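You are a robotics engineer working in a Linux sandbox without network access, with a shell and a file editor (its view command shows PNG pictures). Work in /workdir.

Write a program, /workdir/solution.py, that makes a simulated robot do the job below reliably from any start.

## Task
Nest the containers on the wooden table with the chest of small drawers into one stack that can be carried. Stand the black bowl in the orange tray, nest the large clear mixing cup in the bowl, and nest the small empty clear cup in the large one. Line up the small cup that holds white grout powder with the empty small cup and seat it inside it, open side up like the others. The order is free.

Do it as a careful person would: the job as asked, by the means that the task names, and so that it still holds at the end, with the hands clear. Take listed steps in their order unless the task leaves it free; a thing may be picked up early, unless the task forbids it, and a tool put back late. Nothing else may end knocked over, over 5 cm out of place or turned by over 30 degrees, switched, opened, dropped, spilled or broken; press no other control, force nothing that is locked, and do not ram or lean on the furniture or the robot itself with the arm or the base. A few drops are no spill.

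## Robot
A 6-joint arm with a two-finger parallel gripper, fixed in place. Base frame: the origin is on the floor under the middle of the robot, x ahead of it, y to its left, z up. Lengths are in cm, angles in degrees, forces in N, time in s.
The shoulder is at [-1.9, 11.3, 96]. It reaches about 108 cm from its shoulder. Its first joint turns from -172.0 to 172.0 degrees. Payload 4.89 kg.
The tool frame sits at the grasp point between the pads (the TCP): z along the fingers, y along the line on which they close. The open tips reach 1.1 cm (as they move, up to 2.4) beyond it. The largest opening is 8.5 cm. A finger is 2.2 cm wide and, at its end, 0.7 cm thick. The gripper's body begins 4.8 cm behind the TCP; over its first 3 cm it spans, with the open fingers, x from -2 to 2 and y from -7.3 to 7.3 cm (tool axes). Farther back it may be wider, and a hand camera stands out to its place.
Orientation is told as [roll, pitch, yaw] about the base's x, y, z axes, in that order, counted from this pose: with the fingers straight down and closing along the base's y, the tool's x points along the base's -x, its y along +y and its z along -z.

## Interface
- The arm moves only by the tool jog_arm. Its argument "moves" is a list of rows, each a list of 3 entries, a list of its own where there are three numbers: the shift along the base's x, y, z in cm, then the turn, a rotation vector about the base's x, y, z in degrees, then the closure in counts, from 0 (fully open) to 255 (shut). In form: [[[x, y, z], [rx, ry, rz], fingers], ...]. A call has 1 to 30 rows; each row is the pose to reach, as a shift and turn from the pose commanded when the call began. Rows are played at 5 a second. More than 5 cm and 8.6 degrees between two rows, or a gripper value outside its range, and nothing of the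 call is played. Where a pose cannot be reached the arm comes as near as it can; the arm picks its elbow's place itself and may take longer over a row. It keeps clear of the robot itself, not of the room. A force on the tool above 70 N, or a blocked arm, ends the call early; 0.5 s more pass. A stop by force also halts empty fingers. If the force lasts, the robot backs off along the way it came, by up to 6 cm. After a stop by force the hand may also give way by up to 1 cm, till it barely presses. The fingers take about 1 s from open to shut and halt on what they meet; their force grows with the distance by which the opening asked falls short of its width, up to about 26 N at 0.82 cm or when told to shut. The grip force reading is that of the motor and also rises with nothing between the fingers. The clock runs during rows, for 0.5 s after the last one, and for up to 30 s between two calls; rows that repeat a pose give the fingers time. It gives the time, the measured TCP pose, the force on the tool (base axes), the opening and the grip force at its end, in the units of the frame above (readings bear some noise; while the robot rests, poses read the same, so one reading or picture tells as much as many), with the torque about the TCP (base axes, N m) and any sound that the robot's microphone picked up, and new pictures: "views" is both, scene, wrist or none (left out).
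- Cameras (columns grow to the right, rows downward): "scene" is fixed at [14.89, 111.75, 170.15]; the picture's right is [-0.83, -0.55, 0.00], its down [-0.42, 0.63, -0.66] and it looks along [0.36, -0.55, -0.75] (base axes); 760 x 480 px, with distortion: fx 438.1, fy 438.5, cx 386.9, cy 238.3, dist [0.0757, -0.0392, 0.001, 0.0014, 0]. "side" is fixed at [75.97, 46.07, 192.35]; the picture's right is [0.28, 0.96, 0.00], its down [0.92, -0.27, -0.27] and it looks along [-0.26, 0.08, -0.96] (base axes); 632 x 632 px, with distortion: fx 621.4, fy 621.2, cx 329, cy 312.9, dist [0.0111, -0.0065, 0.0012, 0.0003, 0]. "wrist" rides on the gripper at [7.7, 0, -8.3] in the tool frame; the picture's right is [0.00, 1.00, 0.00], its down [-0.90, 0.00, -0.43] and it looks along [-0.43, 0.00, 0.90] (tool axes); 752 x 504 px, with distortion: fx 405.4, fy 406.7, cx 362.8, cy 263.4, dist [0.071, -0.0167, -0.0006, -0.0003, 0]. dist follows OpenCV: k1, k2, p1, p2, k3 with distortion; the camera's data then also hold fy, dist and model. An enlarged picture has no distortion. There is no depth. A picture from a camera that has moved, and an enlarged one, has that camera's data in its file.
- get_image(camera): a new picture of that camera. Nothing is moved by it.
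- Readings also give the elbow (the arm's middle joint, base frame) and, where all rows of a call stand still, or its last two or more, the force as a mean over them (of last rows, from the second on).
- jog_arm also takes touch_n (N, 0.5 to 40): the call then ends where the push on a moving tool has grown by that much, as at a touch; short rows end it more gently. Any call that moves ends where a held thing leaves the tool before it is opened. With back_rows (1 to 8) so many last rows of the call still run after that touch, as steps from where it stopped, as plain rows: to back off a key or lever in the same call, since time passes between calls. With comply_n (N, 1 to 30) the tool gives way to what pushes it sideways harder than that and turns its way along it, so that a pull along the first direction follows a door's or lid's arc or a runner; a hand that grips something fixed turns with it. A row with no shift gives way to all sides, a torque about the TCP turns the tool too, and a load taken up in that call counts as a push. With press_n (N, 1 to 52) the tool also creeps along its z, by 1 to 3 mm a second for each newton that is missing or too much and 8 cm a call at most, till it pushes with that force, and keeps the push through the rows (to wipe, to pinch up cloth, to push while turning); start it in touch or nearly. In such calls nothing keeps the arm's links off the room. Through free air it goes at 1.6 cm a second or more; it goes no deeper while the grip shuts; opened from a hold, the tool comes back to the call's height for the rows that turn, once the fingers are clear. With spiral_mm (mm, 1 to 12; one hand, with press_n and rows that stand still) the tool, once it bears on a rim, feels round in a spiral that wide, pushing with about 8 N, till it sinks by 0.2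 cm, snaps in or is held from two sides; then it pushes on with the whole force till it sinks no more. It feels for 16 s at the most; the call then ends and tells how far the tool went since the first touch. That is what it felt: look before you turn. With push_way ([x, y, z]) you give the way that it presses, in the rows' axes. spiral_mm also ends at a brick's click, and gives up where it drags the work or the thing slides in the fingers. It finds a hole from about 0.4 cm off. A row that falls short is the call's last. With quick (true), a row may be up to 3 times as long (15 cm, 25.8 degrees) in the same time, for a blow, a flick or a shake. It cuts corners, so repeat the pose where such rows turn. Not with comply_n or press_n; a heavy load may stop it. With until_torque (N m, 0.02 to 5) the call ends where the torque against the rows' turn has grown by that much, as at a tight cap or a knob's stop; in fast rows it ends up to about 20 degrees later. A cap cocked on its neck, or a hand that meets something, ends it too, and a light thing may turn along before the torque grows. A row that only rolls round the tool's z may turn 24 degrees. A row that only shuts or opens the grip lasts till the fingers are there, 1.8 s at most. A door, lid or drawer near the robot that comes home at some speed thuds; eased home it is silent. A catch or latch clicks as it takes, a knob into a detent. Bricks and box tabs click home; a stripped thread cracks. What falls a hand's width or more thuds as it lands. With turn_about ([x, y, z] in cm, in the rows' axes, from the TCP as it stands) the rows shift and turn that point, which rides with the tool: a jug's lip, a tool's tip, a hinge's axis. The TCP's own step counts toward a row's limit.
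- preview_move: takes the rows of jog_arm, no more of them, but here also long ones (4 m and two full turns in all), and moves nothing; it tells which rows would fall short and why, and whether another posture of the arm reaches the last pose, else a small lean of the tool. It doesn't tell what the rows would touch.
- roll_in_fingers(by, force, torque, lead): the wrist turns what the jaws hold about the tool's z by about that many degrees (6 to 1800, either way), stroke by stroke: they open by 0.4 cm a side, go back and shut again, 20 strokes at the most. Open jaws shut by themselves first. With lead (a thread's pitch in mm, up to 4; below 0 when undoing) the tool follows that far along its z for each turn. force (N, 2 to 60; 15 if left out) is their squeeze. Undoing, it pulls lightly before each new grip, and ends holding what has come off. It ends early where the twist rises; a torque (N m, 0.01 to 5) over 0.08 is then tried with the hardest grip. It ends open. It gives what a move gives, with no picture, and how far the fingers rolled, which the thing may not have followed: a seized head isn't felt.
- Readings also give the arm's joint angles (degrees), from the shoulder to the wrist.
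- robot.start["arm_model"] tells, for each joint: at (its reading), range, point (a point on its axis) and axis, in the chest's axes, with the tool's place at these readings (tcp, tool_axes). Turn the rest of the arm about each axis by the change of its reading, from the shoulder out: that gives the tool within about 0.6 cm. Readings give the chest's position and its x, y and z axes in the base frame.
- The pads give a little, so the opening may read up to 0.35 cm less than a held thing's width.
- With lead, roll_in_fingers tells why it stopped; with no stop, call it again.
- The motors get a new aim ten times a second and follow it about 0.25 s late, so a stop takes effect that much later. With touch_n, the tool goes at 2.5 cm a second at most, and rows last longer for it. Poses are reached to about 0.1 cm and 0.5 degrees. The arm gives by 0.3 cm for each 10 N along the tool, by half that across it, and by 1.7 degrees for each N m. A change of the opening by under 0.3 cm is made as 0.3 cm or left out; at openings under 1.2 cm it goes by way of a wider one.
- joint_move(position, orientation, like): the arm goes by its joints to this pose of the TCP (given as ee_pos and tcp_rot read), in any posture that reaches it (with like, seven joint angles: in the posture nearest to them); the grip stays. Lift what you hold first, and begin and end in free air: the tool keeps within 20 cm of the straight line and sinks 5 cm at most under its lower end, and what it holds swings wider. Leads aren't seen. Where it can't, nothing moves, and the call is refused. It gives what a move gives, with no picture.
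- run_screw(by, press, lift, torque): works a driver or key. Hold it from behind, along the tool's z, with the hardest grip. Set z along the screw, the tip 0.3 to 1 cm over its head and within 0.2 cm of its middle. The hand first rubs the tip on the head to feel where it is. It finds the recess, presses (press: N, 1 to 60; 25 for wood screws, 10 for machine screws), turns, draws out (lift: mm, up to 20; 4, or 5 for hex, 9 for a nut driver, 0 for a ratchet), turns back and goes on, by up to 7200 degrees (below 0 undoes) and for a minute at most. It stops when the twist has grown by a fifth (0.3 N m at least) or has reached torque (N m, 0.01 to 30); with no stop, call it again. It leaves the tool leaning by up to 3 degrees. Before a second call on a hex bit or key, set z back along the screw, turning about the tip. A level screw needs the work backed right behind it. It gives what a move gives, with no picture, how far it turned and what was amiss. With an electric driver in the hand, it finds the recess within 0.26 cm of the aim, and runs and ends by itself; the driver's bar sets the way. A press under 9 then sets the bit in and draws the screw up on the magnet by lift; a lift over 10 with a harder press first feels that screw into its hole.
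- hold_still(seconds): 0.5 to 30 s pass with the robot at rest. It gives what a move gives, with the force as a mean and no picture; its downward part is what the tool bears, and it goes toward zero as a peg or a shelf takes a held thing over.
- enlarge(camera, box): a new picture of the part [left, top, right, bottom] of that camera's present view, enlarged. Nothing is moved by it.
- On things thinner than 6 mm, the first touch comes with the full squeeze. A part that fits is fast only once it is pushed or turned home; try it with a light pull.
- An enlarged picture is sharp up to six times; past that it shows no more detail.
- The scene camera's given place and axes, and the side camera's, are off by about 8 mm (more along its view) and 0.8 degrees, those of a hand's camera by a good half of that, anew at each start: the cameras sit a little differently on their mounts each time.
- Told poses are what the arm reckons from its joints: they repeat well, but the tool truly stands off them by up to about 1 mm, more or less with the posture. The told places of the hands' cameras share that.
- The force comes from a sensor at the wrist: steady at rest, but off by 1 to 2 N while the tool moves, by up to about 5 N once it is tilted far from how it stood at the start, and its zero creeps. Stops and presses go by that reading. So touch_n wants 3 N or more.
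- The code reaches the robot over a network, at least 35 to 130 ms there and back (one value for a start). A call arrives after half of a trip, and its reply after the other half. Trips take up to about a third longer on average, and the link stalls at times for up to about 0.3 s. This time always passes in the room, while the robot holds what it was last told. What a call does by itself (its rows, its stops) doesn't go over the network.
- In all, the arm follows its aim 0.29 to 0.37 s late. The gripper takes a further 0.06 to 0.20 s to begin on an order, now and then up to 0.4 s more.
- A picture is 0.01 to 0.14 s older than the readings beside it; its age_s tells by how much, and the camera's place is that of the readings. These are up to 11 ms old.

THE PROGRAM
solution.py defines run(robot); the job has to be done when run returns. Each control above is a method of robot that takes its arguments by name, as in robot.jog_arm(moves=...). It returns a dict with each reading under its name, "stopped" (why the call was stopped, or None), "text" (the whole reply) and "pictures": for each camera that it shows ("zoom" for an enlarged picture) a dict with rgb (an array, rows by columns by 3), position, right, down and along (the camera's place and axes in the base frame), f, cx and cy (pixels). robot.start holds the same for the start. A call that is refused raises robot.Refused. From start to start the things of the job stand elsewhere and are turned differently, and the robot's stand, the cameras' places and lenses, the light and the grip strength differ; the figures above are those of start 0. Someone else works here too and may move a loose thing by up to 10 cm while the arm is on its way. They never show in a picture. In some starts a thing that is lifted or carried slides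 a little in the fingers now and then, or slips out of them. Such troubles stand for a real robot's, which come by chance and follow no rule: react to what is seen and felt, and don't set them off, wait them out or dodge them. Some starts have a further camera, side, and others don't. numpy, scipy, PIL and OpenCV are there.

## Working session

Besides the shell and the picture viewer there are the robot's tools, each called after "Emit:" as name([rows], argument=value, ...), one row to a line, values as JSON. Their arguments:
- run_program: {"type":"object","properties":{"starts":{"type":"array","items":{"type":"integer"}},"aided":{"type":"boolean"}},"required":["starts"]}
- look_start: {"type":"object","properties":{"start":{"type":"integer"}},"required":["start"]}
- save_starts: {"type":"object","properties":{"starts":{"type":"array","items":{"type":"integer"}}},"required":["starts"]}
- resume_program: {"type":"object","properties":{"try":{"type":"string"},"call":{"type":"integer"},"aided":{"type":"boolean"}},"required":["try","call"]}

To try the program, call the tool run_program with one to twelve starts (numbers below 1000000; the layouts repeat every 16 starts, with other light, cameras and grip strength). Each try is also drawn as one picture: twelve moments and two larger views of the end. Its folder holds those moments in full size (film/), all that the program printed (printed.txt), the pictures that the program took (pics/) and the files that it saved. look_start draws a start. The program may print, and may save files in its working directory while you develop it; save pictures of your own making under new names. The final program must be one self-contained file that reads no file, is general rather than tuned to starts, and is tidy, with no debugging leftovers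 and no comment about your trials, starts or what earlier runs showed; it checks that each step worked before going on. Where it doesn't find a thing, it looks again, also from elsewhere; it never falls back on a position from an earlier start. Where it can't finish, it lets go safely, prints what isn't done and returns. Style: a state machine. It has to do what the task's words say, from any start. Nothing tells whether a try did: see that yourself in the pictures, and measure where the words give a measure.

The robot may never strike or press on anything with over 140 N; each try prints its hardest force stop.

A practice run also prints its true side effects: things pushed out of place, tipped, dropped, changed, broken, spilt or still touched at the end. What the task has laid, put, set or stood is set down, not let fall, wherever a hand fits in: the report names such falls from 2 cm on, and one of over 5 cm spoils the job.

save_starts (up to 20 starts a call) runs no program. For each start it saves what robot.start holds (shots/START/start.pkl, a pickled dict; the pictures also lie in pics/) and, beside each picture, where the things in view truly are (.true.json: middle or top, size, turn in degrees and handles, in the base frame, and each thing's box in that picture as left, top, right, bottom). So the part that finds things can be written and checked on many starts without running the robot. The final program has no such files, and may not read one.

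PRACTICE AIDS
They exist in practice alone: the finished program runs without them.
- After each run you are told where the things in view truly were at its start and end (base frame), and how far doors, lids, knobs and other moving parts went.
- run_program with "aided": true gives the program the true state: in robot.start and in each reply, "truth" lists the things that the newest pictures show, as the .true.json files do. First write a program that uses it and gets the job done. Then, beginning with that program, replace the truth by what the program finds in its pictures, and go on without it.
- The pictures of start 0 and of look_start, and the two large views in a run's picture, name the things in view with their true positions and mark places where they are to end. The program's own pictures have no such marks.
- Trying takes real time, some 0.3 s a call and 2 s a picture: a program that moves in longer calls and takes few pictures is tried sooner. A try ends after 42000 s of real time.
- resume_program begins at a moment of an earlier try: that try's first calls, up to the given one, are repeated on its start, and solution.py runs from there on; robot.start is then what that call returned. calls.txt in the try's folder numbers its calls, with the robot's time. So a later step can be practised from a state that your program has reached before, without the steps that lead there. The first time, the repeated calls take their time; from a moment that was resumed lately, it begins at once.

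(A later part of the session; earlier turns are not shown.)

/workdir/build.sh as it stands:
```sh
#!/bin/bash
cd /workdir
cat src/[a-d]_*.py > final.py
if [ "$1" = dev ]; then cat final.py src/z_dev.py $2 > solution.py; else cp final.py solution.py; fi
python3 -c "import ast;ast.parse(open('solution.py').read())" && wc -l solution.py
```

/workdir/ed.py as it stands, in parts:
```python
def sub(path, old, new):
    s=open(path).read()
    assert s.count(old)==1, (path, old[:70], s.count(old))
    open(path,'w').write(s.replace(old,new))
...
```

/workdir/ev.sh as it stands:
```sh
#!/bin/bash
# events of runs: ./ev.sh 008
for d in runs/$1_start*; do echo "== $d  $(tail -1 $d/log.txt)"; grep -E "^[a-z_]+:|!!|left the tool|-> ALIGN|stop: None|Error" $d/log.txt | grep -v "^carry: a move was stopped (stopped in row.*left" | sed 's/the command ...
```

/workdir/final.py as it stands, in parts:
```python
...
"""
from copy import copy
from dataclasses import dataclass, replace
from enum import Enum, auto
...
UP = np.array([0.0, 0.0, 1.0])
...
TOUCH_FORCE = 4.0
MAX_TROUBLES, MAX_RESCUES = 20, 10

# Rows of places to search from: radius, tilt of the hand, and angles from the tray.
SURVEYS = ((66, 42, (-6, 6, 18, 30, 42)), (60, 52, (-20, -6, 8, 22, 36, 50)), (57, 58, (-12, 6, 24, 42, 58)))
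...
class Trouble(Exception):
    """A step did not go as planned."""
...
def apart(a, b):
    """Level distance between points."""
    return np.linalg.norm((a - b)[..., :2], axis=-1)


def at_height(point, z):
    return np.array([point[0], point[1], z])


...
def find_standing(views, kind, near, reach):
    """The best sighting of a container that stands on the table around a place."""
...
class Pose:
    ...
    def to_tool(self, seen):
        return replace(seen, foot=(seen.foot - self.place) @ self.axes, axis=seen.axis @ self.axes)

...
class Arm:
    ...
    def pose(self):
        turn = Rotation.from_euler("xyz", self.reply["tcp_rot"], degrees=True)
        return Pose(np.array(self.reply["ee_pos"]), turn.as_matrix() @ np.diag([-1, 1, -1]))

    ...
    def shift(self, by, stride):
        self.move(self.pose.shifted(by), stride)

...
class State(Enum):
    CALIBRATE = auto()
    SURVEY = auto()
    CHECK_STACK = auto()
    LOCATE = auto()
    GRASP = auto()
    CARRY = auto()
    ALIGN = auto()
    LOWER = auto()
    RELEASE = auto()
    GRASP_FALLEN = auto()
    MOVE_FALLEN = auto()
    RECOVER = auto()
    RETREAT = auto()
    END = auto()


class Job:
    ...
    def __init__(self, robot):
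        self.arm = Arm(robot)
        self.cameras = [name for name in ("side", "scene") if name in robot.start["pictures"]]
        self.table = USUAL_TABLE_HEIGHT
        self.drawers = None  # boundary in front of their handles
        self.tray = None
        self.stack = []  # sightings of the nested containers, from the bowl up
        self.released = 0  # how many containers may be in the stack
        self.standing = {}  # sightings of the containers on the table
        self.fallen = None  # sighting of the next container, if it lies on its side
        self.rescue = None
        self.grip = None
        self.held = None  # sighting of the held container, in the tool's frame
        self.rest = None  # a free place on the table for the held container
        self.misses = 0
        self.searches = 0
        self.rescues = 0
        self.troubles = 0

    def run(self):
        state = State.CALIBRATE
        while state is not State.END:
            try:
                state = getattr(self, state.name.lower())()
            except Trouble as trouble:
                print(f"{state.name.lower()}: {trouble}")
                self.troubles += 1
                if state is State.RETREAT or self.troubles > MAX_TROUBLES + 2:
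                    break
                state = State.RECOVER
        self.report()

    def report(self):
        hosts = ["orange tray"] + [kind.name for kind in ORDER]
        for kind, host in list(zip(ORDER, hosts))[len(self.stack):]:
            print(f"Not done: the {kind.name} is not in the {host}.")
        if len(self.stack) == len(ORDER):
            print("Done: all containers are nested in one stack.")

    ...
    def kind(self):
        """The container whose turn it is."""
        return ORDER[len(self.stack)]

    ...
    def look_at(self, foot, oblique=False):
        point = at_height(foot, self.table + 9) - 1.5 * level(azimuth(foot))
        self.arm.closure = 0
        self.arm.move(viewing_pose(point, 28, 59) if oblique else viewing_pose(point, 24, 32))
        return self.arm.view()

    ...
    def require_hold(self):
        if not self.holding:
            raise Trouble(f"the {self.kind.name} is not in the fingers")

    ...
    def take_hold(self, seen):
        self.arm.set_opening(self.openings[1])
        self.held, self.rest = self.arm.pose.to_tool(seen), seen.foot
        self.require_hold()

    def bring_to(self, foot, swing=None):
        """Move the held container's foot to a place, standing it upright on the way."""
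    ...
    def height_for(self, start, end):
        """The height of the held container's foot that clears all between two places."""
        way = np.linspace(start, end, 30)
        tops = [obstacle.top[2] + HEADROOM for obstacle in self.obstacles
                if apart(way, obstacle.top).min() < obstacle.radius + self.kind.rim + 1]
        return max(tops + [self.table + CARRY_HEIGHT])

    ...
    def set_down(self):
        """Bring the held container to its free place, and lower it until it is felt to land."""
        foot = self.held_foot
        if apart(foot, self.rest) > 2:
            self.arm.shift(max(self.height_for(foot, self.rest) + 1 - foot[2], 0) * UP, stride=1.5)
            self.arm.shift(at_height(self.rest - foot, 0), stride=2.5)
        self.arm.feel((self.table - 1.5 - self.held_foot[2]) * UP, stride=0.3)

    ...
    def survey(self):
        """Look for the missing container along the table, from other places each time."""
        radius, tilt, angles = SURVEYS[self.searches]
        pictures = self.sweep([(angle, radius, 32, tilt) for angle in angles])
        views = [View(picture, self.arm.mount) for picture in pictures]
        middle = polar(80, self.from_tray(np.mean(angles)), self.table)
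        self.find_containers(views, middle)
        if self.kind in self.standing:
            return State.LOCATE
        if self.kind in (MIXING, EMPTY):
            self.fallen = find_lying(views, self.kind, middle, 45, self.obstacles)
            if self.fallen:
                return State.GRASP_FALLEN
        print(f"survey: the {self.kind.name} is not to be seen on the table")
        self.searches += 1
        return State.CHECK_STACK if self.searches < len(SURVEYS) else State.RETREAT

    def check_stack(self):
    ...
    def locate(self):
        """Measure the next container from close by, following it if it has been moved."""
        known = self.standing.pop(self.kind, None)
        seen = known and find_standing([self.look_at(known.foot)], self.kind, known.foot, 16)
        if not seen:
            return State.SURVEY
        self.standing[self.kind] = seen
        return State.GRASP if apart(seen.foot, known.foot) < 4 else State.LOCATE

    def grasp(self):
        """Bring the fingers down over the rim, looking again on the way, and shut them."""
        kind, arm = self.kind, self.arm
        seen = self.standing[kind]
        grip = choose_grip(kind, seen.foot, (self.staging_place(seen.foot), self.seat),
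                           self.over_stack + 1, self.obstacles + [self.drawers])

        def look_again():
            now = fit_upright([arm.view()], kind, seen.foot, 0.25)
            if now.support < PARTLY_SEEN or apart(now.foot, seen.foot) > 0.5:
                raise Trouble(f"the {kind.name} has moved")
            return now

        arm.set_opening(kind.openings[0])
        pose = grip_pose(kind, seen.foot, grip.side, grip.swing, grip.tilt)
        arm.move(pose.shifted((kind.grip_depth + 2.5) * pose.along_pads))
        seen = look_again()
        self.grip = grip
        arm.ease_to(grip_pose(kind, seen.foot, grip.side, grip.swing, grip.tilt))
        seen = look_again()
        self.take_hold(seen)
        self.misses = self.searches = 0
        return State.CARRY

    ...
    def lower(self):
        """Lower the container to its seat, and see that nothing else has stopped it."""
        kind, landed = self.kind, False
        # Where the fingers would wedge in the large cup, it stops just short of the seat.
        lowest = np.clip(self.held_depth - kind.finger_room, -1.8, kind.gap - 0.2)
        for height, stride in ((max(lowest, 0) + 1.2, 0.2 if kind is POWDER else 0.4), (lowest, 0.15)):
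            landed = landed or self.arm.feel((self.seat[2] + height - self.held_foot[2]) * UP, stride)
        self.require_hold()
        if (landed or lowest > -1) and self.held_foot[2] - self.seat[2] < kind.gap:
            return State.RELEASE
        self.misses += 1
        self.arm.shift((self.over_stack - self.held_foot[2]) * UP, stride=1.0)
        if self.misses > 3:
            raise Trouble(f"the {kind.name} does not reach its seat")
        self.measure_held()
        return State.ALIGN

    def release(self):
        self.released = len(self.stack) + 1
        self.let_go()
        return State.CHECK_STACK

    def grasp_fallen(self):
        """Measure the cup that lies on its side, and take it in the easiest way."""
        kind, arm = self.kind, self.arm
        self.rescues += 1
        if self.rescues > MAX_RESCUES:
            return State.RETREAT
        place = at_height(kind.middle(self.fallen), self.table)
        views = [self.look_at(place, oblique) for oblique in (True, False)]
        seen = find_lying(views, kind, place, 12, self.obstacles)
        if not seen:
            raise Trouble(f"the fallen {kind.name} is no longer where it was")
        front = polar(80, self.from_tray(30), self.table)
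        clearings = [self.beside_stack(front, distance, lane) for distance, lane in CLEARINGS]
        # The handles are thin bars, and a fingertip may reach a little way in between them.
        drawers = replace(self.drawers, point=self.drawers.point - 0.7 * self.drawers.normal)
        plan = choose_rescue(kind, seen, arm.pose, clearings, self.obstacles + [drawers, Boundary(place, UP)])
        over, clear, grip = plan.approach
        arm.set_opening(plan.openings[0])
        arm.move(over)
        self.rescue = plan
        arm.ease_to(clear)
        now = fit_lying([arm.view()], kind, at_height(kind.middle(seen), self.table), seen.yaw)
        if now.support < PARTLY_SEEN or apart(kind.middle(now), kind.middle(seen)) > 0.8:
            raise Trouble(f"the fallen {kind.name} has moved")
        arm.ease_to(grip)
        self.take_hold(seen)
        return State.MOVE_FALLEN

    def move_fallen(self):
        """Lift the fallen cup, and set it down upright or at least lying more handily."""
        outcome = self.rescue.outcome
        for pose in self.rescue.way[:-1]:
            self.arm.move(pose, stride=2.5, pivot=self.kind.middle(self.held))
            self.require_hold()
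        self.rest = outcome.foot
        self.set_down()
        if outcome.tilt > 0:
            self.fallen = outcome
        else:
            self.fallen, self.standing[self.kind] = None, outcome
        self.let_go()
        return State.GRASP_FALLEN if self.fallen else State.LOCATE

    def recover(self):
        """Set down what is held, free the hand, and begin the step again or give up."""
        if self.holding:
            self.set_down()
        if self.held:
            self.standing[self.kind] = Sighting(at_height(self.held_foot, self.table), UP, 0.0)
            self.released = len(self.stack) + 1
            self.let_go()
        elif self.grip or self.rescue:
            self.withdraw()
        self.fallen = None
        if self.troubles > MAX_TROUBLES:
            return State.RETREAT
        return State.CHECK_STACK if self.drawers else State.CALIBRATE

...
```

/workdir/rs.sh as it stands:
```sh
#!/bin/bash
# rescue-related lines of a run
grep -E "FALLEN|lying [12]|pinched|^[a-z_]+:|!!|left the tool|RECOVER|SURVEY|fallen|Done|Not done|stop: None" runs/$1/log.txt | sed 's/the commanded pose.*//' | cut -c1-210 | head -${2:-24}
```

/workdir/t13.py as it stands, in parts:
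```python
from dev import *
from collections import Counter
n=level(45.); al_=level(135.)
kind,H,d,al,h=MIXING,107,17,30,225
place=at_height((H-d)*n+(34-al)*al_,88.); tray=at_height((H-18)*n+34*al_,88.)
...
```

```bash
cd /workdir && cp -r src src_v4 && cat ed.py && cat > e6.py <<'EOF'
from ed import *
sub(A,'from copy import copy\n','from collections import Counter\nfrom copy import copy\n')
sub(A,'MAX_TROUBLES, MAX_RESCUES = 20, 10\n','MAX_VISITS, MAX_SEARCHES, MAX_MISSES = 25, 6, 3\n')
sub(D,'''    RECOVER = auto()
    RETREAT = auto()
    END = auto()
''','''    PUT_BACK = auto()
    FREE_HAND = auto()
    RETREAT = auto()
    END = auto()


# A trouble leads to PUT_BACK, save in these states.
AFTER_TROUBLE = {State.PUT_BACK: State.FREE_HAND, State.FREE_HAND: State.CHECK_STACK, State.RETREAT: State.END}
# The job is given up only in states that begin with an empty hand.
EMPTY_HANDED = (State.CALIBRATE, State.SURVEY, State.CHECK_STACK, State.GRASP_FALLEN)
''')
sub(D,'''        self.misses = 0
        self.searches = 0
        self.rescues = 0
        self.troubles = 0

    def run(self):
        state = State.CALIBRATE
        while state is not State.END:
            try:
                state = getattr(self, state.name.lower())()
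            except Trouble as trouble:
                print(f"{state.name.lower()}: {trouble}")
                self.troubles += 1
                if state is State.RETREAT or self.troubles > MAX_TROUBLES + 2:
                    break
                state = State.RECOVER
        self.report()
''','''        self.misses = 0  # how often it has not reached its seat
        self.searches = 0  # how many surveys were made since a container was last held

    def run(self):
        state, visits = State.CALIBRATE, Counter()
        while state is not State.END:
            visits[state] += 1
            if state in EMPTY_HANDED and visits[state] > MAX_VISITS:
                state = State.RETREAT
            try:
                state = getattr(self, state.name.lower())()
            except Trouble as trouble:
                print(f"{state.name.lower()}: {trouble}")
                state = AFTER_TROUBLE.get(state, State.PUT_BACK)
        self.report()
''')
sub(D,'''        self.held, self.rest = self.arm.pose.to_tool(seen), seen.foot
        self.require_hold()
''','''        self.held, self.rest = self.arm.pose.to_tool(seen), seen.foot
        self.require_hold()
        self.misses = self.searches = 0
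''')
sub(D,'''        self.take_hold(seen)
        self.misses = self.searches = 0
''','''        self.take_hold(seen)
''')
sub(D,'''        """Bring the held container to its free place, and lower it until it is felt to land."""
        foot = self.held_foot
        if apart(foot, self.rest) > 2:
            self.arm.shift(max(self.height_for(foot, self.rest) + 1 - foot[2], 0) * UP, stride=1.5)
            self.arm.shift(at_height(self.rest - foot, 0), stride=2.5)
''','''        """Lower the held container until it is felt to land."""
''')
sub(D,'''        radius, tilt, angles = SURVEYS[self.searches]
''','''        if self.searches == MAX_SEARCHES:
            return State.RETREAT
        radius, tilt, angles = SURVEYS[self.searches % len(SURVEYS)]
        self.searches += 1
''')
sub(D,'''        print(f"survey: the {self.kind.name} is not to be seen on the table")
        self.searches += 1
        return State.CHECK_STACK if self.searches < len(SURVEYS) else State.RETREAT
''','''        raise Trouble(f"the {self.kind.name} is not to be seen on the table")
''')
sub(D,'''        self.stack = []
        if self.released:
''','''        if not self.drawers:
            return State.CALIBRATE
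        self.stack, self.fallen = [], None
        if self.released:
''')
sub(D,'''        seen = known and find_standing([self.look_at(known.foot)], self.kind, known.foot, 16)
        if not seen:
            return State.SURVEY
        self.standing[self.kind] = seen
        return State.GRASP if apart(seen.foot, known.foot) < 4 else State.LOCATE
''','''        for _ in range(3):
            seen = known and find_standing([self.look_at(known.foot)], self.kind, known.foot, 16)
            if seen and apart(seen.foot, known.foot) < 4:
                self.standing[self.kind] = seen
                return State.GRASP
            known = seen
        return State.SURVEY
''')
sub(D,'if self.misses > 3:','if self.misses > MAX_MISSES:')
sub(D,'''        self.rescues += 1
        if self.rescues > MAX_RESCUES:
            return State.RETREAT
''','')
sub(D,'''        self.rest = outcome.foot
        self.set_down()
''','''        self.set_down()
''')
sub(D,'''    def recover(self):
        """Set down what is held, free the hand, and begin the step again or give up."""
        if self.holding:
''','''    def put_back(self):
        """Bring a container that is still held over its free place on the table."""
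        if self.holding and apart(self.held_foot, self.rest) > 2:
            foot = self.held_foot
            self.arm.shift(max(self.height_for(foot, self.rest) + 1 - foot[2], 0) * UP, stride=1.5)
            self.arm.shift(at_height(self.rest - foot, 0), stride=2.5)
        return State.FREE_HAND

    def free_hand(self):
        """Set down what is still held, and draw the fingers out, so as to begin the step again."""
        if self.holding:
''')
sub(D,'''        self.fallen = None
        if self.troubles > MAX_TROUBLES:
            return State.RETREAT
        return State.CHECK_STACK if self.drawers else State.CALIBRATE
''','''        return State.CHECK_STACK
''')
sub(D,'''    def release(self):
''','''    def release(self):
        """Open the fingers a little, and draw them out of the stack."""
''')
EOF
python3 e6.py && sed -i 's/RECOVER/PUT_BACK/' rs.sh && ./build.sh dev && awk 'length>110{print FILENAME": "FNR": "length}' final.py; python3 -m pyflakes final.py 2>&1 | head; python3 -m pycodestyle --max-line-length=115 final.py 2>&1 | head -5
```

```text
def sub(path, old, new):
    s=open(path).read()
    assert s.count(old)==1, (path, old[:70], s.count(old))
    open(path,'w').write(s.replace(old,new))
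def between(path, a, b, new):
    s=open(path).read(); i=s.index(a); j=s.index(b,i)
    open(path,'w').write(s[:i]+new+s[j:])
A,B,C,D,Z=['/workdir/src/'+n+'.py' for n in ('a_head','b_vision','c_arm','d_job','z_dev')]
1365 solution.py
final.py: 703: 112
final.py: 795: 112
final.py: 821: 111
final.py: 898: 115
python3.13: No module named pyflakes
python3.13: No module named pycodestyle
```

Emit:
run_program(starts=[28,29,30,31,32,33,34,35,36,37,38,39], aided=true)

```text
start 28: the program ran to its end; ended at 252 s after 128 calls; force stops 0; side effects: none; picture: runs/028_start28/film.png
truly, at the start (base frame, cm): grout bowl middle [53.5, 64.2, 91.8], turned -68.0 degrees; empty hardware tray middle [36.4, 80.7, 89.2], turned -29.0 degrees; mixing cup middle [63.8, 51.1, 93.0], turned -45.0 degrees; empty paint cup middle [75.1, 44.9, 92.0], turned -110.0 degrees; cup of grout powder middle [80.1, 35.9, 92.0], turned -45.0 degrees
truly, at the end (base frame, cm): grout bowl middle [36.3, 80.7, 92.2], turned -49.0 degrees; empty hardware tray middle [36.4, 80.7, 89.2], turned -29.0 degrees; mixing cup middle [36.1, 80.8, 93.8], turned -18.0 degrees; empty paint cup middle [36.7, 81.0, 93.2], turned -82.0 degrees; cup of grout powder middle [36.7, 81.0, 97.5], turned -3.0 degrees
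truly, parts that move: yellow nuts drawer slides from 0 (shut) to 160 (open) mm: 0 at the start, 0 to 0 on the way, 0 at the end; old hardware drawer slides from 0 (shut) to 160 (open) mm: 0 at the start, 0 to 0 on the way, 0 at the end; tees drawer slides from 0 (shut) to 160 (open) mm: 0 at the start, 0 to 0 on the way, 0 at the end; elbows drawer slides from 0 (shut) to 160 (open) mm: 0 at the start, 0 to 0 on the way, 0 at the end; catches drawer slides from 0 (shut) to 160 (open) mm: 0 at the start, 0 to 0 on the way, 0 at the end; nickel hinges drawer slides from 0 (shut) to 160 (open) mm: 0 at the start, 0 to 0 on the way, 0 at the end; braces drawer slides from 0 (shut) to 160 (open) mm: 0 at the start, 0 to 0 on the way, 0 at the end; red nuts drawer slides from 0 (shut) to 160 (open) mm: 0 at the start, 0 to 0 on the way, 0 at the end
Done: all containers are nested in one stack.

start 29: the program ran to its end; ended at 416 s after 198 calls; force stops 0; side effects: none; picture: runs/028_start29/film.png
truly, at the start (base frame, cm): grout bowl middle [60.9, 70.9, 91.8], turned -172.0 degrees; empty hardware tray middle [37.7, 84.2, 89.2], turned 177.0 degrees; mixing cup middle [71.5, 58.0, 93.0], turned 46.0 degrees; empty paint cup middle [78.0, 48.5, 92.0], turned -113.0 degrees; cup of grout powder middle [83.6, 39.4, 92.0], turned -45.0 degrees
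truly, at the end (base frame, cm): grout bowl middle [37.5, 84.3, 92.2], turned -152.0 degrees; empty hardware tray middle [37.6, 84.2, 89.2], turned 177.0 degrees; mixing cup middle [37.5, 84.4, 93.8], turned 45.0 degrees; empty paint cup middle [38.1, 84.7, 93.2], turned -84.0 degrees; cup of grout powder middle [38.1, 84.7, 97.5], turned -5.0 degrees
truly, parts that move: old hardware drawer slides from 0 (shut) to 160 (open) mm: 0 at the start, 0 to 0 on the way, 0 at the end; yellow nuts drawer slides from 0 (shut) to 160 (open) mm: 0 at the start, 0 to 0 on the way, 0 at the end; tees drawer slides from 0 (shut) to 160 (open) mm: 0 at the start, 0 to 0 on the way, 0 at the end; elbows drawer slides from 0 (shut) to 160 (open) mm: 0 at the start, 0 to 0 on the way, 0 at the end; braces drawer slides from 0 (shut) to 160 (open) mm: 0 at the start, 0 to 0 on the way, 0 at the end; red nuts drawer slides from 0 (shut) to 160 (open) mm: 0 at the start, 0 to 0 on the way, 0 at the end; dowels drawer slides from 0 (shut) to 160 (open) mm: 0 at the start, 0 to 0 on the way, 0 at the end; brass hinges drawer slides from 0 (shut) to 160 (open) mm: 0 at the start, 0 to 0 on the way, 0 at the end
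Done: all containers are nested in one stack.

start 30: the program ran to its end; ended at 265 s after 139 calls; force stops 0; side effects: none; picture: runs/028_start30/film.png
truly, at the start (base frame, cm): grout bowl middle [60.1, 70.4, 91.8], turned -120.0 degrees; empty hardware tray middle [42.4, 84.0, 89.2], turned 176.0 degrees; mixing cup middle [67.4, 54.7, 93.0], turned -45.0 degrees; empty paint cup middle [81.2, 50.7, 92.0], turned 138.0 degrees; cup of grout powder middle [83.6, 39.4, 92.0], turned -45.0 degrees
truly, at the end (base frame, cm): grout bowl middle [42.5, 84.1, 92.2], turned -103.0 degrees; empty hardware tray middle [42.4, 84.0, 89.2], turned 176.0 degrees; mixing cup middle [42.4, 84.2, 93.8], turned -22.0 degrees; empty paint cup middle [43.0, 84.1, 93.2], turned 172.0 degrees; cup of grout powder middle [43.0, 84.1, 97.5], turned -7.0 degrees
truly, parts that move: old hardware drawer slides from 0 (shut) to 160 (open) mm: 0 at the start, 0 to 0 on the way, 0 at the end; tees drawer slides from 0 (shut) to 160 (open) mm: 0 at the start, 0 to 0 on the way, 0 at the end; yellow nuts drawer slides from 0 (shut) to 160 (open) mm: 0 at the start, 0 to 0 on the way, 0 at the end; braces drawer slides from 0 (shut) to 160 (open) mm: 0 at the start, 0 to 0 on the way, 0 at the end; red nuts drawer slides from 0 (shut) to 160 (open) mm: 0 at the start, 0 to 0 on the way, 0 at the end; brass hinges drawer slides from 0 (shut) to 160 (open) mm: 0 at the start, 0 to 0 on the way, 0 at the end; dowels drawer slides from 0 (shut) to 160 (open) mm: 0 at the start, 0 to 0 on the way, 0 at the end; crimp rings drawer slides from 0 (shut) to 160 (open) mm: 0 at the start, 0 to 0 on the way, 0 at the end
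Done: all containers are nested in one stack.

start 31: the program ran to its end; ended at 277 s after 144 calls; force stops 0; side effects: none; picture: runs/028_start31/film.png
truly, at the start (base frame, cm): grout bowl middle [52.5, 62.5, 91.8], turned -45.0 degrees; empty hardware tray middle [38.1, 85.4, 89.2], turned -168.0 degrees; mixing cup middle [60.5, 49.1, 93.0], turned 58.0 degrees; empty paint cup middle [74.3, 46.6, 92.0], turned -135.0 degrees; cup of grout powder middle [80.1, 35.9, 92.0], turned -45.0 degrees
truly, at the end (base frame, cm): grout bowl middle [38.2, 85.6, 92.2], turned -27.0 degrees; empty hardware tray middle [38.2, 85.4, 89.2], turned -168.0 degrees; mixing cup middle [37.9, 85.7, 93.8], turned 82.0 degrees; empty paint cup middle [38.5, 85.8, 93.2], turned -106.0 degrees; cup of grout powder middle [38.6, 85.8, 97.5], turned -6.0 degrees
truly, parts that move: yellow nuts drawer slides from 0 (shut) to 160 (open) mm: 0 at the start, 0 to 0 on the way, 0 at the end; old hardware drawer slides from 0 (shut) to 160 (open) mm: 0 at the start, 0 to 0 on the way, 0 at the end; tees drawer slides from 0 (shut) to 160 (open) mm: 0 at the start, 0 to 0 on the way, 0 at the end; elbows drawer slides from 0 (shut) to 160 (open) mm: 0 at the start, 0 to 0 on the way, 0 at the end; catches drawer slides from 0 (shut) to 160 (open) mm: 0 at the start, 0 to 0 on the way, 0 at the end; nickel hinges drawer slides from 0 (shut) to 160 (open) mm: 0 at the start, 0 to 0 on the way, 0 at the end; braces drawer slides from 0 (shut) to 160 (open) mm: 0 at the start, 0 to 0 on the way, 0 at the end; dowels drawer slides from 0 (shut) to 160 (open) mm: 0 at the start, 0 to 0 on the way, 0 at the end
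Done: all containers are nested in one stack.

start 32: the program ran to its end; ended at 273 s after 139 calls; force stops 0; side effects: none; picture: runs/028_start32/film.png
truly, at the start (base frame, cm): grout bowl middle [57.7, 72.7, 91.8], turned 138.0 degrees; empty hardware tray middle [41.4, 88.3, 89.2], turned 178.0 degrees; mixing cup middle [64.4, 59.1, 93.0], turned 45.0 degrees; empty paint cup middle [70.5, 48.0, 92.0], turned 76.0 degrees; cup of grout powder middle [80.1, 43.0, 92.0], turned -45.0 degrees
truly, at the end (base frame, cm): grout bowl middle [41.4, 88.2, 92.2], turned 154.0 degrees; empty hardware tray middle [41.4, 88.3, 89.2], turned 178.0 degrees; mixing cup middle [41.3, 88.2, 93.8], turned 70.0 degrees; empty paint cup middle [41.9, 88.3, 93.2], turned 102.0 degrees; cup of grout powder middle [41.9, 88.3, 97.5], turned -6.0 degrees
truly, parts that move: old hardware drawer slides from 0 (shut) to 160 (open) mm: 0 at the start, 0 to 0 on the way, 0 at the end; tees drawer slides from 0 (shut) to 160 (open) mm: 0 at the start, 0 to 0 on the way, 0 at the end; braces drawer slides from 0 (shut) to 160 (open) mm: 0 at the start, 0 to 0 on the way, 0 at the end; red nuts drawer slides from 0 (shut) to 160 (open) mm: 0 at the start, 0 to 0 on the way, 0 at the end; brass hinges drawer slides from 0 (shut) to 160 (open) mm: 0 at the start, 0 to 0 on the way, 0 at the end; elbows drawer slides from 0 (shut) to 160 (open) mm: 0 at the start, 0 to 0 on the way, 0 at the end; yellow nuts drawer slides from 0 (shut) to 160 (open) mm: 0 at the start, 0 to 0 on the way, 0 at the end; nickel hinges drawer slides from 0 (shut) to 160 (open) mm: 0 at the start, 0 to 0 on the way, 0 at the end
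Done: all containers are nested in one stack.

start 33: the program ran to its end; ended at 251 s after 128 calls; force stops 0; side effects: none; picture: runs/028_start33/film.png
truly, at the start (base frame, cm): grout bowl middle [47.7, 74.7, 91.8], turned -64.0 degrees; empty hardware tray middle [37.7, 92.1, 89.2], turned -43.0 degrees; mixing cup middle [65.3, 59.8, 93.0], turned -75.0 degrees; empty paint cup middle [72.3, 49.7, 92.0], turned -45.0 degrees; cup of grout powder middle [80.1, 42.9, 92.0], turned -45.0 degrees
truly, at the end (base frame, cm): grout bowl middle [37.7, 92.1, 92.2], turned -52.0 degrees; empty hardware tray middle [37.7, 92.2, 89.2], turned -43.0 degrees; mixing cup middle [37.6, 92.3, 93.8], turned -47.0 degrees; empty paint cup middle [38.2, 92.7, 93.2], turned 7.0 degrees; cup of grout powder middle [38.2, 92.7, 97.6], turned -4.0 degrees
truly, parts that move: old hardware drawer slides from 0 (shut) to 160 (open) mm: 0 at the start, 0 to 0 on the way, 0 at the end; tees drawer slides from 0 (shut) to 160 (open) mm: 0 at the start, 0 to 0 on the way, 0 at the end; yellow nuts drawer slides from 0 (shut) to 160 (open) mm: 0 at the start, 0 to 0 on the way, 0 at the end; braces drawer slides from 0 (shut) to 160 (open) mm: 0 at the start, 0 to 0 on the way, 0 at the end; dowels drawer slides from 0 (shut) to 160 (open) mm: 0 at the start, 0 to 0 on the way, 0 at the end; red nuts drawer slides from 0 (shut) to 160 (open) mm: 0 at the start, 0 to 0 on the way, 0 at the end; crimp rings drawer slides from 0 (shut) to 160 (open) mm: 0 at the start, 0 to 0 on the way, 0 at the end; brass hinges drawer slides from 0 (shut) to 160 (open) mm: 0 at the start, 0 to 0 on the way, 0 at the end
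Done: all containers are nested in one stack.

start 34: the program ran to its end; ended at 412 s after 212 calls; force stops 0; side effects: none; picture: runs/028_start34/film.png
truly, at the start (base frame, cm): grout bowl middle [56.0, 66.0, 91.8], turned -45.0 degrees; empty hardware tray middle [36.1, 85.4, 89.2], turned -110.0 degrees; mixing cup middle [64.6, 53.8, 93.0], turned -123.0 degrees; empty paint cup middle [75.9, 46.2, 92.0], turned -45.0 degrees; cup of grout powder middle [83.6, 39.4, 92.0], turned -45.0 degrees
truly, at the end (base frame, cm): grout bowl middle [36.1, 85.4, 92.2], turned -25.0 degrees; empty hardware tray middle [36.1, 85.4, 89.2], turned -110.0 degrees; mixing cup middle [35.8, 85.4, 93.8], turned 128.0 degrees; empty paint cup middle [36.4, 85.4, 93.2], turned -8.0 degrees; cup of grout powder middle [36.3, 85.4, 97.5], turned -4.0 degrees
truly, parts that move: yellow nuts drawer slides from 0 (shut) to 160 (open) mm: 0 at the start, 0 to 0 on the way, 0 at the end; old hardware drawer slides from 0 (shut) to 160 (open) mm: 0 at the start, 0 to 0 on the way, 0 at the end; elbows drawer slides from 0 (shut) to 160 (open) mm: 0 at the start, 0 to 0 on the way, 0 at the end; tees drawer slides from 0 (shut) to 160 (open) mm: 0 at the start, 0 to 0 on the way, 0 at the end; dowels drawer slides from 0 (shut) to 160 (open) mm: 0 at the start, 0 to 0 on the way, 0 at the end; braces drawer slides from 0 (shut) to 160 (open) mm: 0 at the start, 0 to 0 on the way, 0 at the end; crimp rings drawer slides from 0 (shut) to 160 (open) mm: 0 at the start, 0 to 0 on the way, 0 at the end; red nuts drawer slides from 0 (shut) to 160 (open) mm: 0 at the start, 0 to 0 on the way, 0 at the end
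Done: all containers are nested in one stack.

start 35: the program ran to its end; ended at 264 s after 139 calls; force stops 0; side effects: none; picture: runs/028_start35/film.png
truly, at the start (base frame, cm): grout bowl middle [49.0, 66.0, 91.8], turned -45.0 degrees; empty hardware tray middle [32.1, 84.8, 89.2], turned -110.0 degrees; mixing cup middle [61.8, 57.4, 93.0], turned 123.0 degrees; empty paint cup middle [65.6, 44.3, 92.0], turned -118.0 degrees; cup of grout powder middle [76.5, 39.4, 92.0], turned -45.0 degrees
truly, at the end (base frame, cm): grout bowl middle [32.1, 84.8, 92.2], turned -30.0 degrees; empty hardware tray middle [32.2, 84.8, 89.2], turned -110.0 degrees; mixing cup middle [32.1, 84.7, 93.8], turned 150.0 degrees; empty paint cup middle [32.8, 84.8, 93.2], turned -80.0 degrees; cup of grout powder middle [32.8, 84.8, 97.5], turned -2.0 degrees
truly, parts that move: yellow nuts drawer slides from 0 (shut) to 160 (open) mm: 0 at the start, 0 to 0 on the way, 0 at the end; old hardware drawer slides from 0 (shut) to 160 (open) mm: 0 at the start, 0 to 0 on the way, 0 at the end; tees drawer slides from 0 (shut) to 160 (open) mm: 0 at the start, 0 to 0 on the way, 0 at the end; elbows drawer slides from 0 (shut) to 160 (open) mm: 0 at the start, 0 to 0 on the way, 0 at the end; braces drawer slides from 0 (shut) to 160 (open) mm: 0 at the start, 0 to 0 on the way, 0 at the end; dowels drawer slides from 0 (shut) to 160 (open) mm: 0 at the start, 0 to 0 on the way, 0 at the end; nickel hinges drawer slides from 0 (shut) to 160 (open) mm: 0 at the start, 0 to 0 on the way, 0 at the end; brass hinges drawer slides from 0 (shut) to 160 (open) mm: 0 at the start, 0 to 0 on the way, 0 at the end
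Done: all containers are nested in one stack.

start 36: the program ran to its end; ended at 244 s after 128 calls; force stops 0; side effects: none; picture: runs/028_start36/film.png
truly, at the start (base frame, cm): grout bowl middle [63.1, 66.8, 91.8], turned -18.0 degrees; empty hardware tray middle [42.2, 83.0, 89.2], turned -130.0 degrees; mixing cup middle [70.9, 51.2, 93.0], turned -45.0 degrees; empty paint cup middle [84.6, 47.9, 92.0], turned 81.0 degrees; cup of grout powder middle [87.1, 35.9, 92.0], turned -45.0 degrees
truly, at the end (base frame, cm): grout bowl middle [42.1, 83.0, 92.2], turned 2.0 degrees; empty hardware tray middle [42.2, 82.9, 89.2], turned -130.0 degrees; mixing cup middle [42.1, 83.2, 93.8], turned -12.0 degrees; empty paint cup middle [42.8, 83.2, 93.2], turned 117.0 degrees; cup of grout powder middle [42.8, 83.2, 97.5], turned -3.0 degrees
truly, parts that move: old hardware drawer slides from 0 (shut) to 160 (open) mm: 0 at the start, 0 to 0 on the way, 0 at the end; yellow nuts drawer slides from 0 (shut) to 160 (open) mm: 0 at the start, 0 to 0 on the way, 0 at the end; tees drawer slides from 0 (shut) to 160 (open) mm: 0 at the start, 0 to 0 on the way, 0 at the end; elbows drawer slides from 0 (shut) to 160 (open) mm: 0 at the start, 0 to 0 on the way, 0 at the end; braces drawer slides from 0 (shut) to 160 (open) mm: 0 at the start, 0 to 0 on the way, 0 at the end; dowels drawer slides from 0 (shut) to 160 (open) mm: 0 at the start, 0 to 0 on the way, 0 at the end; red nuts drawer slides from 0 (shut) to 160 (open) mm: 0 at the start, 0 to 0 on the way, 0 at the end; crimp rings drawer slides from 0 (shut) to 160 (open) mm: 0 at the start, 0 to 0 on the way, 0 at the end
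Done: all containers are nested in one stack.

start 37: the program ran to its end; ended at 245 s after 128 calls; force stops 0; side effects: none; picture: runs/028_start37/film.png
truly, at the start (base frame, cm): grout bowl middle [58.2, 69.0, 91.8], turned -150.0 degrees; empty hardware tray middle [42.0, 79.3, 89.2], turned -128.0 degrees; mixing cup middle [75.9, 55.6, 93.0], turned -147.0 degrees; empty paint cup middle [80.9, 43.2, 92.0], turned 151.0 degrees; cup of grout powder middle [87.1, 35.9, 92.0], turned -45.0 degrees
truly, at the end (base frame, cm): grout bowl middle [42.1, 79.3, 92.2], turned -162.0 degrees; empty hardware tray middle [42.0, 79.3, 89.2], turned -128.0 degrees; mixing cup middle [42.2, 79.6, 93.8], turned -117.0 degrees; empty paint cup middle [42.4, 80.0, 93.2], turned -168.0 degrees; cup of grout powder middle [42.4, 80.0, 97.5], turned -9.0 degrees
truly, parts that move: old hardware drawer slides from 0 (shut) to 160 (open) mm: 0 at the start, 0 to 0 on the way, 0 at the end; yellow nuts drawer slides from 0 (shut) to 160 (open) mm: 0 at the start, 0 to 0 on the way, 0 at the end; tees drawer slides from 0 (shut) to 160 (open) mm: 0 at the start, 0 to 0 on the way, 0 at the end; elbows drawer slides from 0 (shut) to 160 (open) mm: 0 at the start, 0 to 0 on the way, 0 at the end; braces drawer slides from 0 (shut) to 160 (open) mm: 0 at the start, 0 to 0 on the way, 0 at the end; red nuts drawer slides from 0 (shut) to 160 (open) mm: 0 at the start, 0 to 0 on the way, 0 at the end; dowels drawer slides from 0 (shut) to 160 (open) mm: 0 at the start, 0 to 0 on the way, 0 at the end; brass hinges drawer slides from 0 (shut) to 160 (open) mm: 0 at the start, 0 to 0 on the way, 0 at the end
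Done: all containers are nested in one stack.

start 38: the program ran to its end; ended at 263 s after 137 calls; force stops 0; side effects: none; picture: runs/028_start38/film.png
truly, at the start (base frame, cm): grout bowl middle [49.0, 66.0, 91.8], turned -45.0 degrees; empty hardware tray middle [32.8, 86.1, 89.2], turned 72.0 degrees; mixing cup middle [60.3, 54.7, 93.0], turned -45.0 degrees; empty paint cup middle [73.6, 51.3, 92.0], turned 15.0 degrees; cup of grout powder middle [76.6, 39.4, 92.0], turned -45.0 degrees
truly, at the end (base frame, cm): grout bowl middle [32.7, 86.2, 92.2], turned -27.0 degrees; empty hardware tray middle [32.8, 86.1, 89.2], turned 72.0 degrees; mixing cup middle [32.8, 86.2, 93.8], turned -19.0 degrees; empty paint cup middle [33.4, 86.3, 93.2], turned 48.0 degrees; cup of grout powder middle [33.4, 86.2, 97.5], turned -2.0 degrees
truly, parts that move: yellow nuts drawer slides from 0 (shut) to 160 (open) mm: 0 at the start, 0 to 0 on the way, 0 at the end; old hardware drawer slides from 0 (shut) to 160 (open) mm: 0 at the start, 0 to 0 on the way, 0 at the end; tees drawer slides from 0 (shut) to 160 (open) mm: 0 at the start, 0 to 0 on the way, 0 at the end; elbows drawer slides from 0 (shut) to 160 (open) mm: 0 at the start, 0 to 0 on the way, 0 at the end; catches drawer slides from 0 (shut) to 160 (open) mm: 0 at the start, 0 to 0 on the way, 0 at the end; nickel hinges drawer slides from 0 (shut) to 160 (open) mm: 0 at the start, 0 to 0 on the way, 0 at the end; braces drawer slides from 0 (shut) to 160 (open) mm: 0 at the start, 0 to 0 on the way, 0 at the end; red nuts drawer slides from 0 (shut) to 160 (open) mm: 0 at the start, 0 to 0 on the way, 0 at the end
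Done: all containers are nested in one stack.

start 39: the program ran to its end; ended at 255 s after 128 calls; force stops 0; side effects: none; picture: runs/028_start39/film.png
truly, at the start (base frame, cm): grout bowl middle [47.1, 67.0, 91.8], turned -47.0 degrees; empty hardware tray middle [33.8, 85.7, 89.2], turned -163.0 degrees; mixing cup middle [62.8, 57.5, 93.0], turned -27.0 degrees; empty paint cup middle [68.8, 46.2, 92.0], turned -45.0 degrees; cup of grout powder middle [76.5, 39.4, 92.0], turned -45.0 degrees
truly, at the end (base frame, cm): grout bowl middle [33.8, 85.7, 92.2], turned -33.0 degrees; empty hardware tray middle [33.8, 85.7, 89.2], turned -163.0 degrees; mixing cup middle [33.7, 85.7, 93.8], turned -2.0 degrees; empty paint cup middle [34.3, 85.8, 93.2], turned -7.0 degrees; cup of grout powder middle [34.3, 85.8, 97.5], turned -2.0 degrees
truly, parts that move: yellow nuts drawer slides from 0 (shut) to 160 (open) mm: 0 at the start, 0 to 0 on the way, 0 at the end; old hardware drawer slides from 0 (shut) to 160 (open) mm: 0 at the start, 0 to 0 on the way, 0 at the end; tees drawer slides from 0 (shut) to 160 (open) mm: 0 at the start, 0 to 0 on the way, 0 at the end; elbows drawer slides from 0 (shut) to 160 (open) mm: 0 at the start, 0 to 0 on the way, 0 at the end; catches drawer slides from 0 (shut) to 160 (open) mm: 0 at the start, 0 to 0 on the way, 0 at the end; nickel hinges drawer slides from 0 (shut) to 160 (open) mm: 0 at the start, 0 to 0 on the way, 0 at the end; braces drawer slides from 0 (shut) to 160 (open) mm: 0 at the start, 0 to 0 on the way, 0 at the end; red nuts drawer slides from 0 (shut) to 160 (open) mm: 0 at the start, 0 to 0 on the way, 0 at the end
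Done: all containers are nested in one stack.
```

```bash
cd /workdir; ./ev.sh 028 8; ./rs.sh 028_start29 16;  ./rs.sh 028_start34 16
```

```text
== runs/028_start28  Done: all containers are nested in one stack.
== runs/028_start29  Done: all containers are nested in one stack.
   call 60 stop: stopped in row 7: the held thing left the tool; 
== runs/028_start30  Done: all containers are nested in one stack.
   !! moved empty paint cup [81.2, 50.7, 92.0] -> [87.0, 50.2, 92.0] tilt 0 call 77
grasp: the small empty cup has moved
== runs/028_start31  Done: all containers are nested in one stack.
   call 110 stop: stopped in row 6: the held thing left the tool; 
== runs/028_start32  Done: all containers are nested in one stack.
   !! moved mixing cup [64.4, 59.1, 93.0] -> [69.9, 60.8, 93.0] tilt 0 call 50
grasp: the large cup has moved
== runs/028_start33  Done: all containers are nested in one stack.
== runs/028_start34  Done: all containers are nested in one stack.
   !! moved mixing cup [64.6, 53.8, 93.0] -> [71.8, 58.9, 93.0] tilt 0 call 50
grasp: the large cup has moved
carry: the large cup has slid in the fingers
   call 93 stop: stopped in row 7: the held thing left the tool; 
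align: a move was stopped (stopped in row 7: the held thing left the tool; 
== runs/028_start35  Done: all containers are nested in one stack.
   !! moved mixing cup [61.8, 57.4, 93.0] -> [67.8, 61.5, 93.0] tilt 0 call 50
grasp: the large cup has moved
== runs/028_start36  Done: all containers are nested in one stack.
== runs/028_start37  Done: all containers are nested in one stack.
== runs/028_start38  Done: all containers are nested in one stack.
   !! moved grout bowl [49.0, 66.0, 91.8] -> [54.0, 71.8, 91.8] tilt 0 call 23
grasp: the black bowl has moved
== runs/028_start39  Done: all containers are nested in one stack.
   call 60 stop: stopped in row 7: the held thing left the tool; 
carry: a move was stopped (stopped in row 7: the held thing left the tool; 
PUT_BACK  (call 60, t=122)
SURVEY  (call 68, t=136)
    fallen large cup sup 0.57 foot [57.67 75.78 91.96] tilt 84.3 | err [0.05 0.07 -0.04] true tilt 84 yaw 161
GRASP_FALLEN  (call 78, t=150)
    lying 2 large cup sup 0.58 foot [57.63 75.72 91.96] tilt 84.3 | err [0.01 -0.03 -0.04] true tilt 84 yaw 162
    lying 1 large cup sup 0.56 foot [57.67 75.70 91.96] tilt 84.3 | err [0.04 -0.07 -0.04] true tilt 84 yaw 162
    pinched large cup sup 0.58 foot [57.63 75.72 91.96] tilt 84.3 | err [0.01 -0.03 0.06] true tilt 84 w 7.83 14.0 (8.5, 7.46, 8.5) z [0.09 0.30 -0.95] x [-0.94 0.34 0.02]
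MOVE_FALLEN  (call 90, t=191)
GRASP_FALLEN  (call 97, t=208)
    lying 2 large cup sup 0.56 foot [59.99 67.98 91.96] tilt 84.3 | err [-0.02 -0.09 -0.04] true tilt 84 yaw 202
    lying 1 large cup sup 0.51 foot [60.13 67.93 91.96] tilt 84.3 | err [0.11 -0.11 -0.04] true tilt 84 yaw 202
    pinched large cup sup 0.56 foot [59.99 67.98 91.96] tilt 84.3 | err [-0.12 -0.29 -0.04] true tilt 84 w 0.88 41.7 (2.8, 0, 1.8) z [0.65 0.40 -0.65] x [-0.72 0.08 -0.68]
MOVE_FALLEN  (call 109, t=240)
Done: all containers are nested in one stack.
   !! moved mixing cup [64.6, 53.8, 93.0] -> [71.8, 58.9, 93.0] tilt 0 call 50
grasp: the large cup has moved
PUT_BACK  (call 51, t=101)
carry: the large cup has slid in the fingers
PUT_BACK  (call 70, t=131)
   call 93 stop: stopped in row 7: the held thing left the tool; 
align: a move was stopped (stopped in row 7: the held thing left the tool; 
PUT_BACK  (call 93, t=167)
SURVEY  (call 101, t=180)
    fallen large cup sup 0.60 foot [50.92 70.01 92.04] tilt 84.3 | err [0.01 -0.03 0.04] true tilt 84 yaw 171
GRASP_FALLEN  (call 111, t=194)
    lying 2 large cup sup 0.33 foot [51.65 78.70 92.04] tilt 84.3 | err [0.87 9.27 0.04] true tilt 84 yaw 164
    lying 2 large cup sup 0.58 foot [50.95 70.07 92.04] tilt 84.3 | err [0.04 0.02 0.04] true tilt 84 yaw 171
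    lying 1 large cup sup 0.50 foot [50.96 70.06 92.04] tilt 84.3 | err [0.04 0.01 0.04] true tilt 84 yaw 171
    pinched large cup sup 0.58 foot [50.95 70.07 92.04] tilt 84.3 | err [0.04 0.32 0.04] true tilt 83 w 0.97 21.9 (2.8, 0, 1.8) z [0.77 0.01 -0.64] x [-0.64 0.10 -0.76]
MOVE_FALLEN  (call 123, t=236)
```

```bash
cd /workdir && cat slips.py | head -30; python3 slips.py 2>&1 | cut -c1-200 | tail -40
```

```text
import glob,pickle,os,sys
import numpy as np
NAMES=['bowl','large','small','powder']
rows={}
for d in sorted(glob.glob('runs/0*_start*')):
    if not os.path.exists(d+'/out.pkl') or d[5:8] in('010','011','012','014'): continue
    D=pickle.load(open(d+'/out.pkl','rb'))
    if not isinstance(D,dict) or 'log' not in D: continue
    out=[];t0=None;k=0
    for i,e in enumerate(D['log']):
        r=e[3]; j=r.get('_job')
        if not j: continue
        if j['held'] is not None and t0 is None and 'time' in r: t0=r['time'];k+=1
        if j['held'] is None: t0=None
        if e[1]=='jog_arm' and r['stopped'] and 'left the tool' in r['stopped']:
            out.append('%s#%d %s %.1fs'%(NAMES[j['n']],k,e[0],r['time']-t0))
    rows.setdefault(int(d.split('start')[1]),[]).append((d[5:8],out))
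for s in sorted(rows): print(s,rows[s])
0 [('007', []), ('008', [])]
1 [('008', ['large#2 carry 5.2s']), ('013', []), ('015', []), ('016', ['small#3 carry 4.3s'])]
2 [('008', [])]
3 [('009', []), ('016', ['large#2 align 8.1s']), ('017', []), ('024', ['large#1 move_fallen 2.8s'])]
4 [('009', []), ('016', [])]
5 [('009', ['large#2 carry 2.6s']), ('013', ['small#3 carry 4.0s']), ('015', []), ('016', ['small#3 align 9.9s']), ('018', ['small#2 move_fallen 4.8s', 'powder#4 carry 0.0s'])]
6 [('009', [])]
7 [('009', [])]
8 [('009', [])]
9 [('009', [])]
10 [('009', ['small#3 carry 1.8s']), ('013', ['small#3 carry 3.9s', 'small#4 carry 1.8s', 'small#5 carry 4.1s']), ('015', []), ('016', []), ('021', []), ('027', [])]
11 [('009', ['large#2 carry 3.9s']), ('013', []), ('015', []), ('016', ['small#3 carry 3.4s']), ('019', []), ('020', ['large#2 align 6.9s']), ('025', []), ('026', [])]
12 [('009', [])]
13 [('008', [])]
14 [('009', [])]
15 [('009', [])]
16 [('022', [])]
17 [('022', [])]
18 [('022', ['small#3 carry 4.1s'])]
19 [('022', [])]
20 [('022', [])]
21 [('022', [])]
22 [('022', [])]
23 [('022', [])]
24 [('022', ['small#3 carry 0.0s', 'small#4 carry 7.3s']), ('023', [])]
25 [('022', [])]
26 [('022', [])]
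27 [('022', [])]
28 [('028', [])]
29 [('028', ['large#2 carry 6.1s'])]
30 [('028', [])]
31 [('028', ['powder#4 carry 0.0s'])]
32 [('028', [])]
33 [('028', [])]
34 [('028', ['large#3 align 6.1s'])]
35 [('028', [])]
36 [('028', [])]
37 [('028', [])]
38 [('028', [])]
39 [('028', [])]
```

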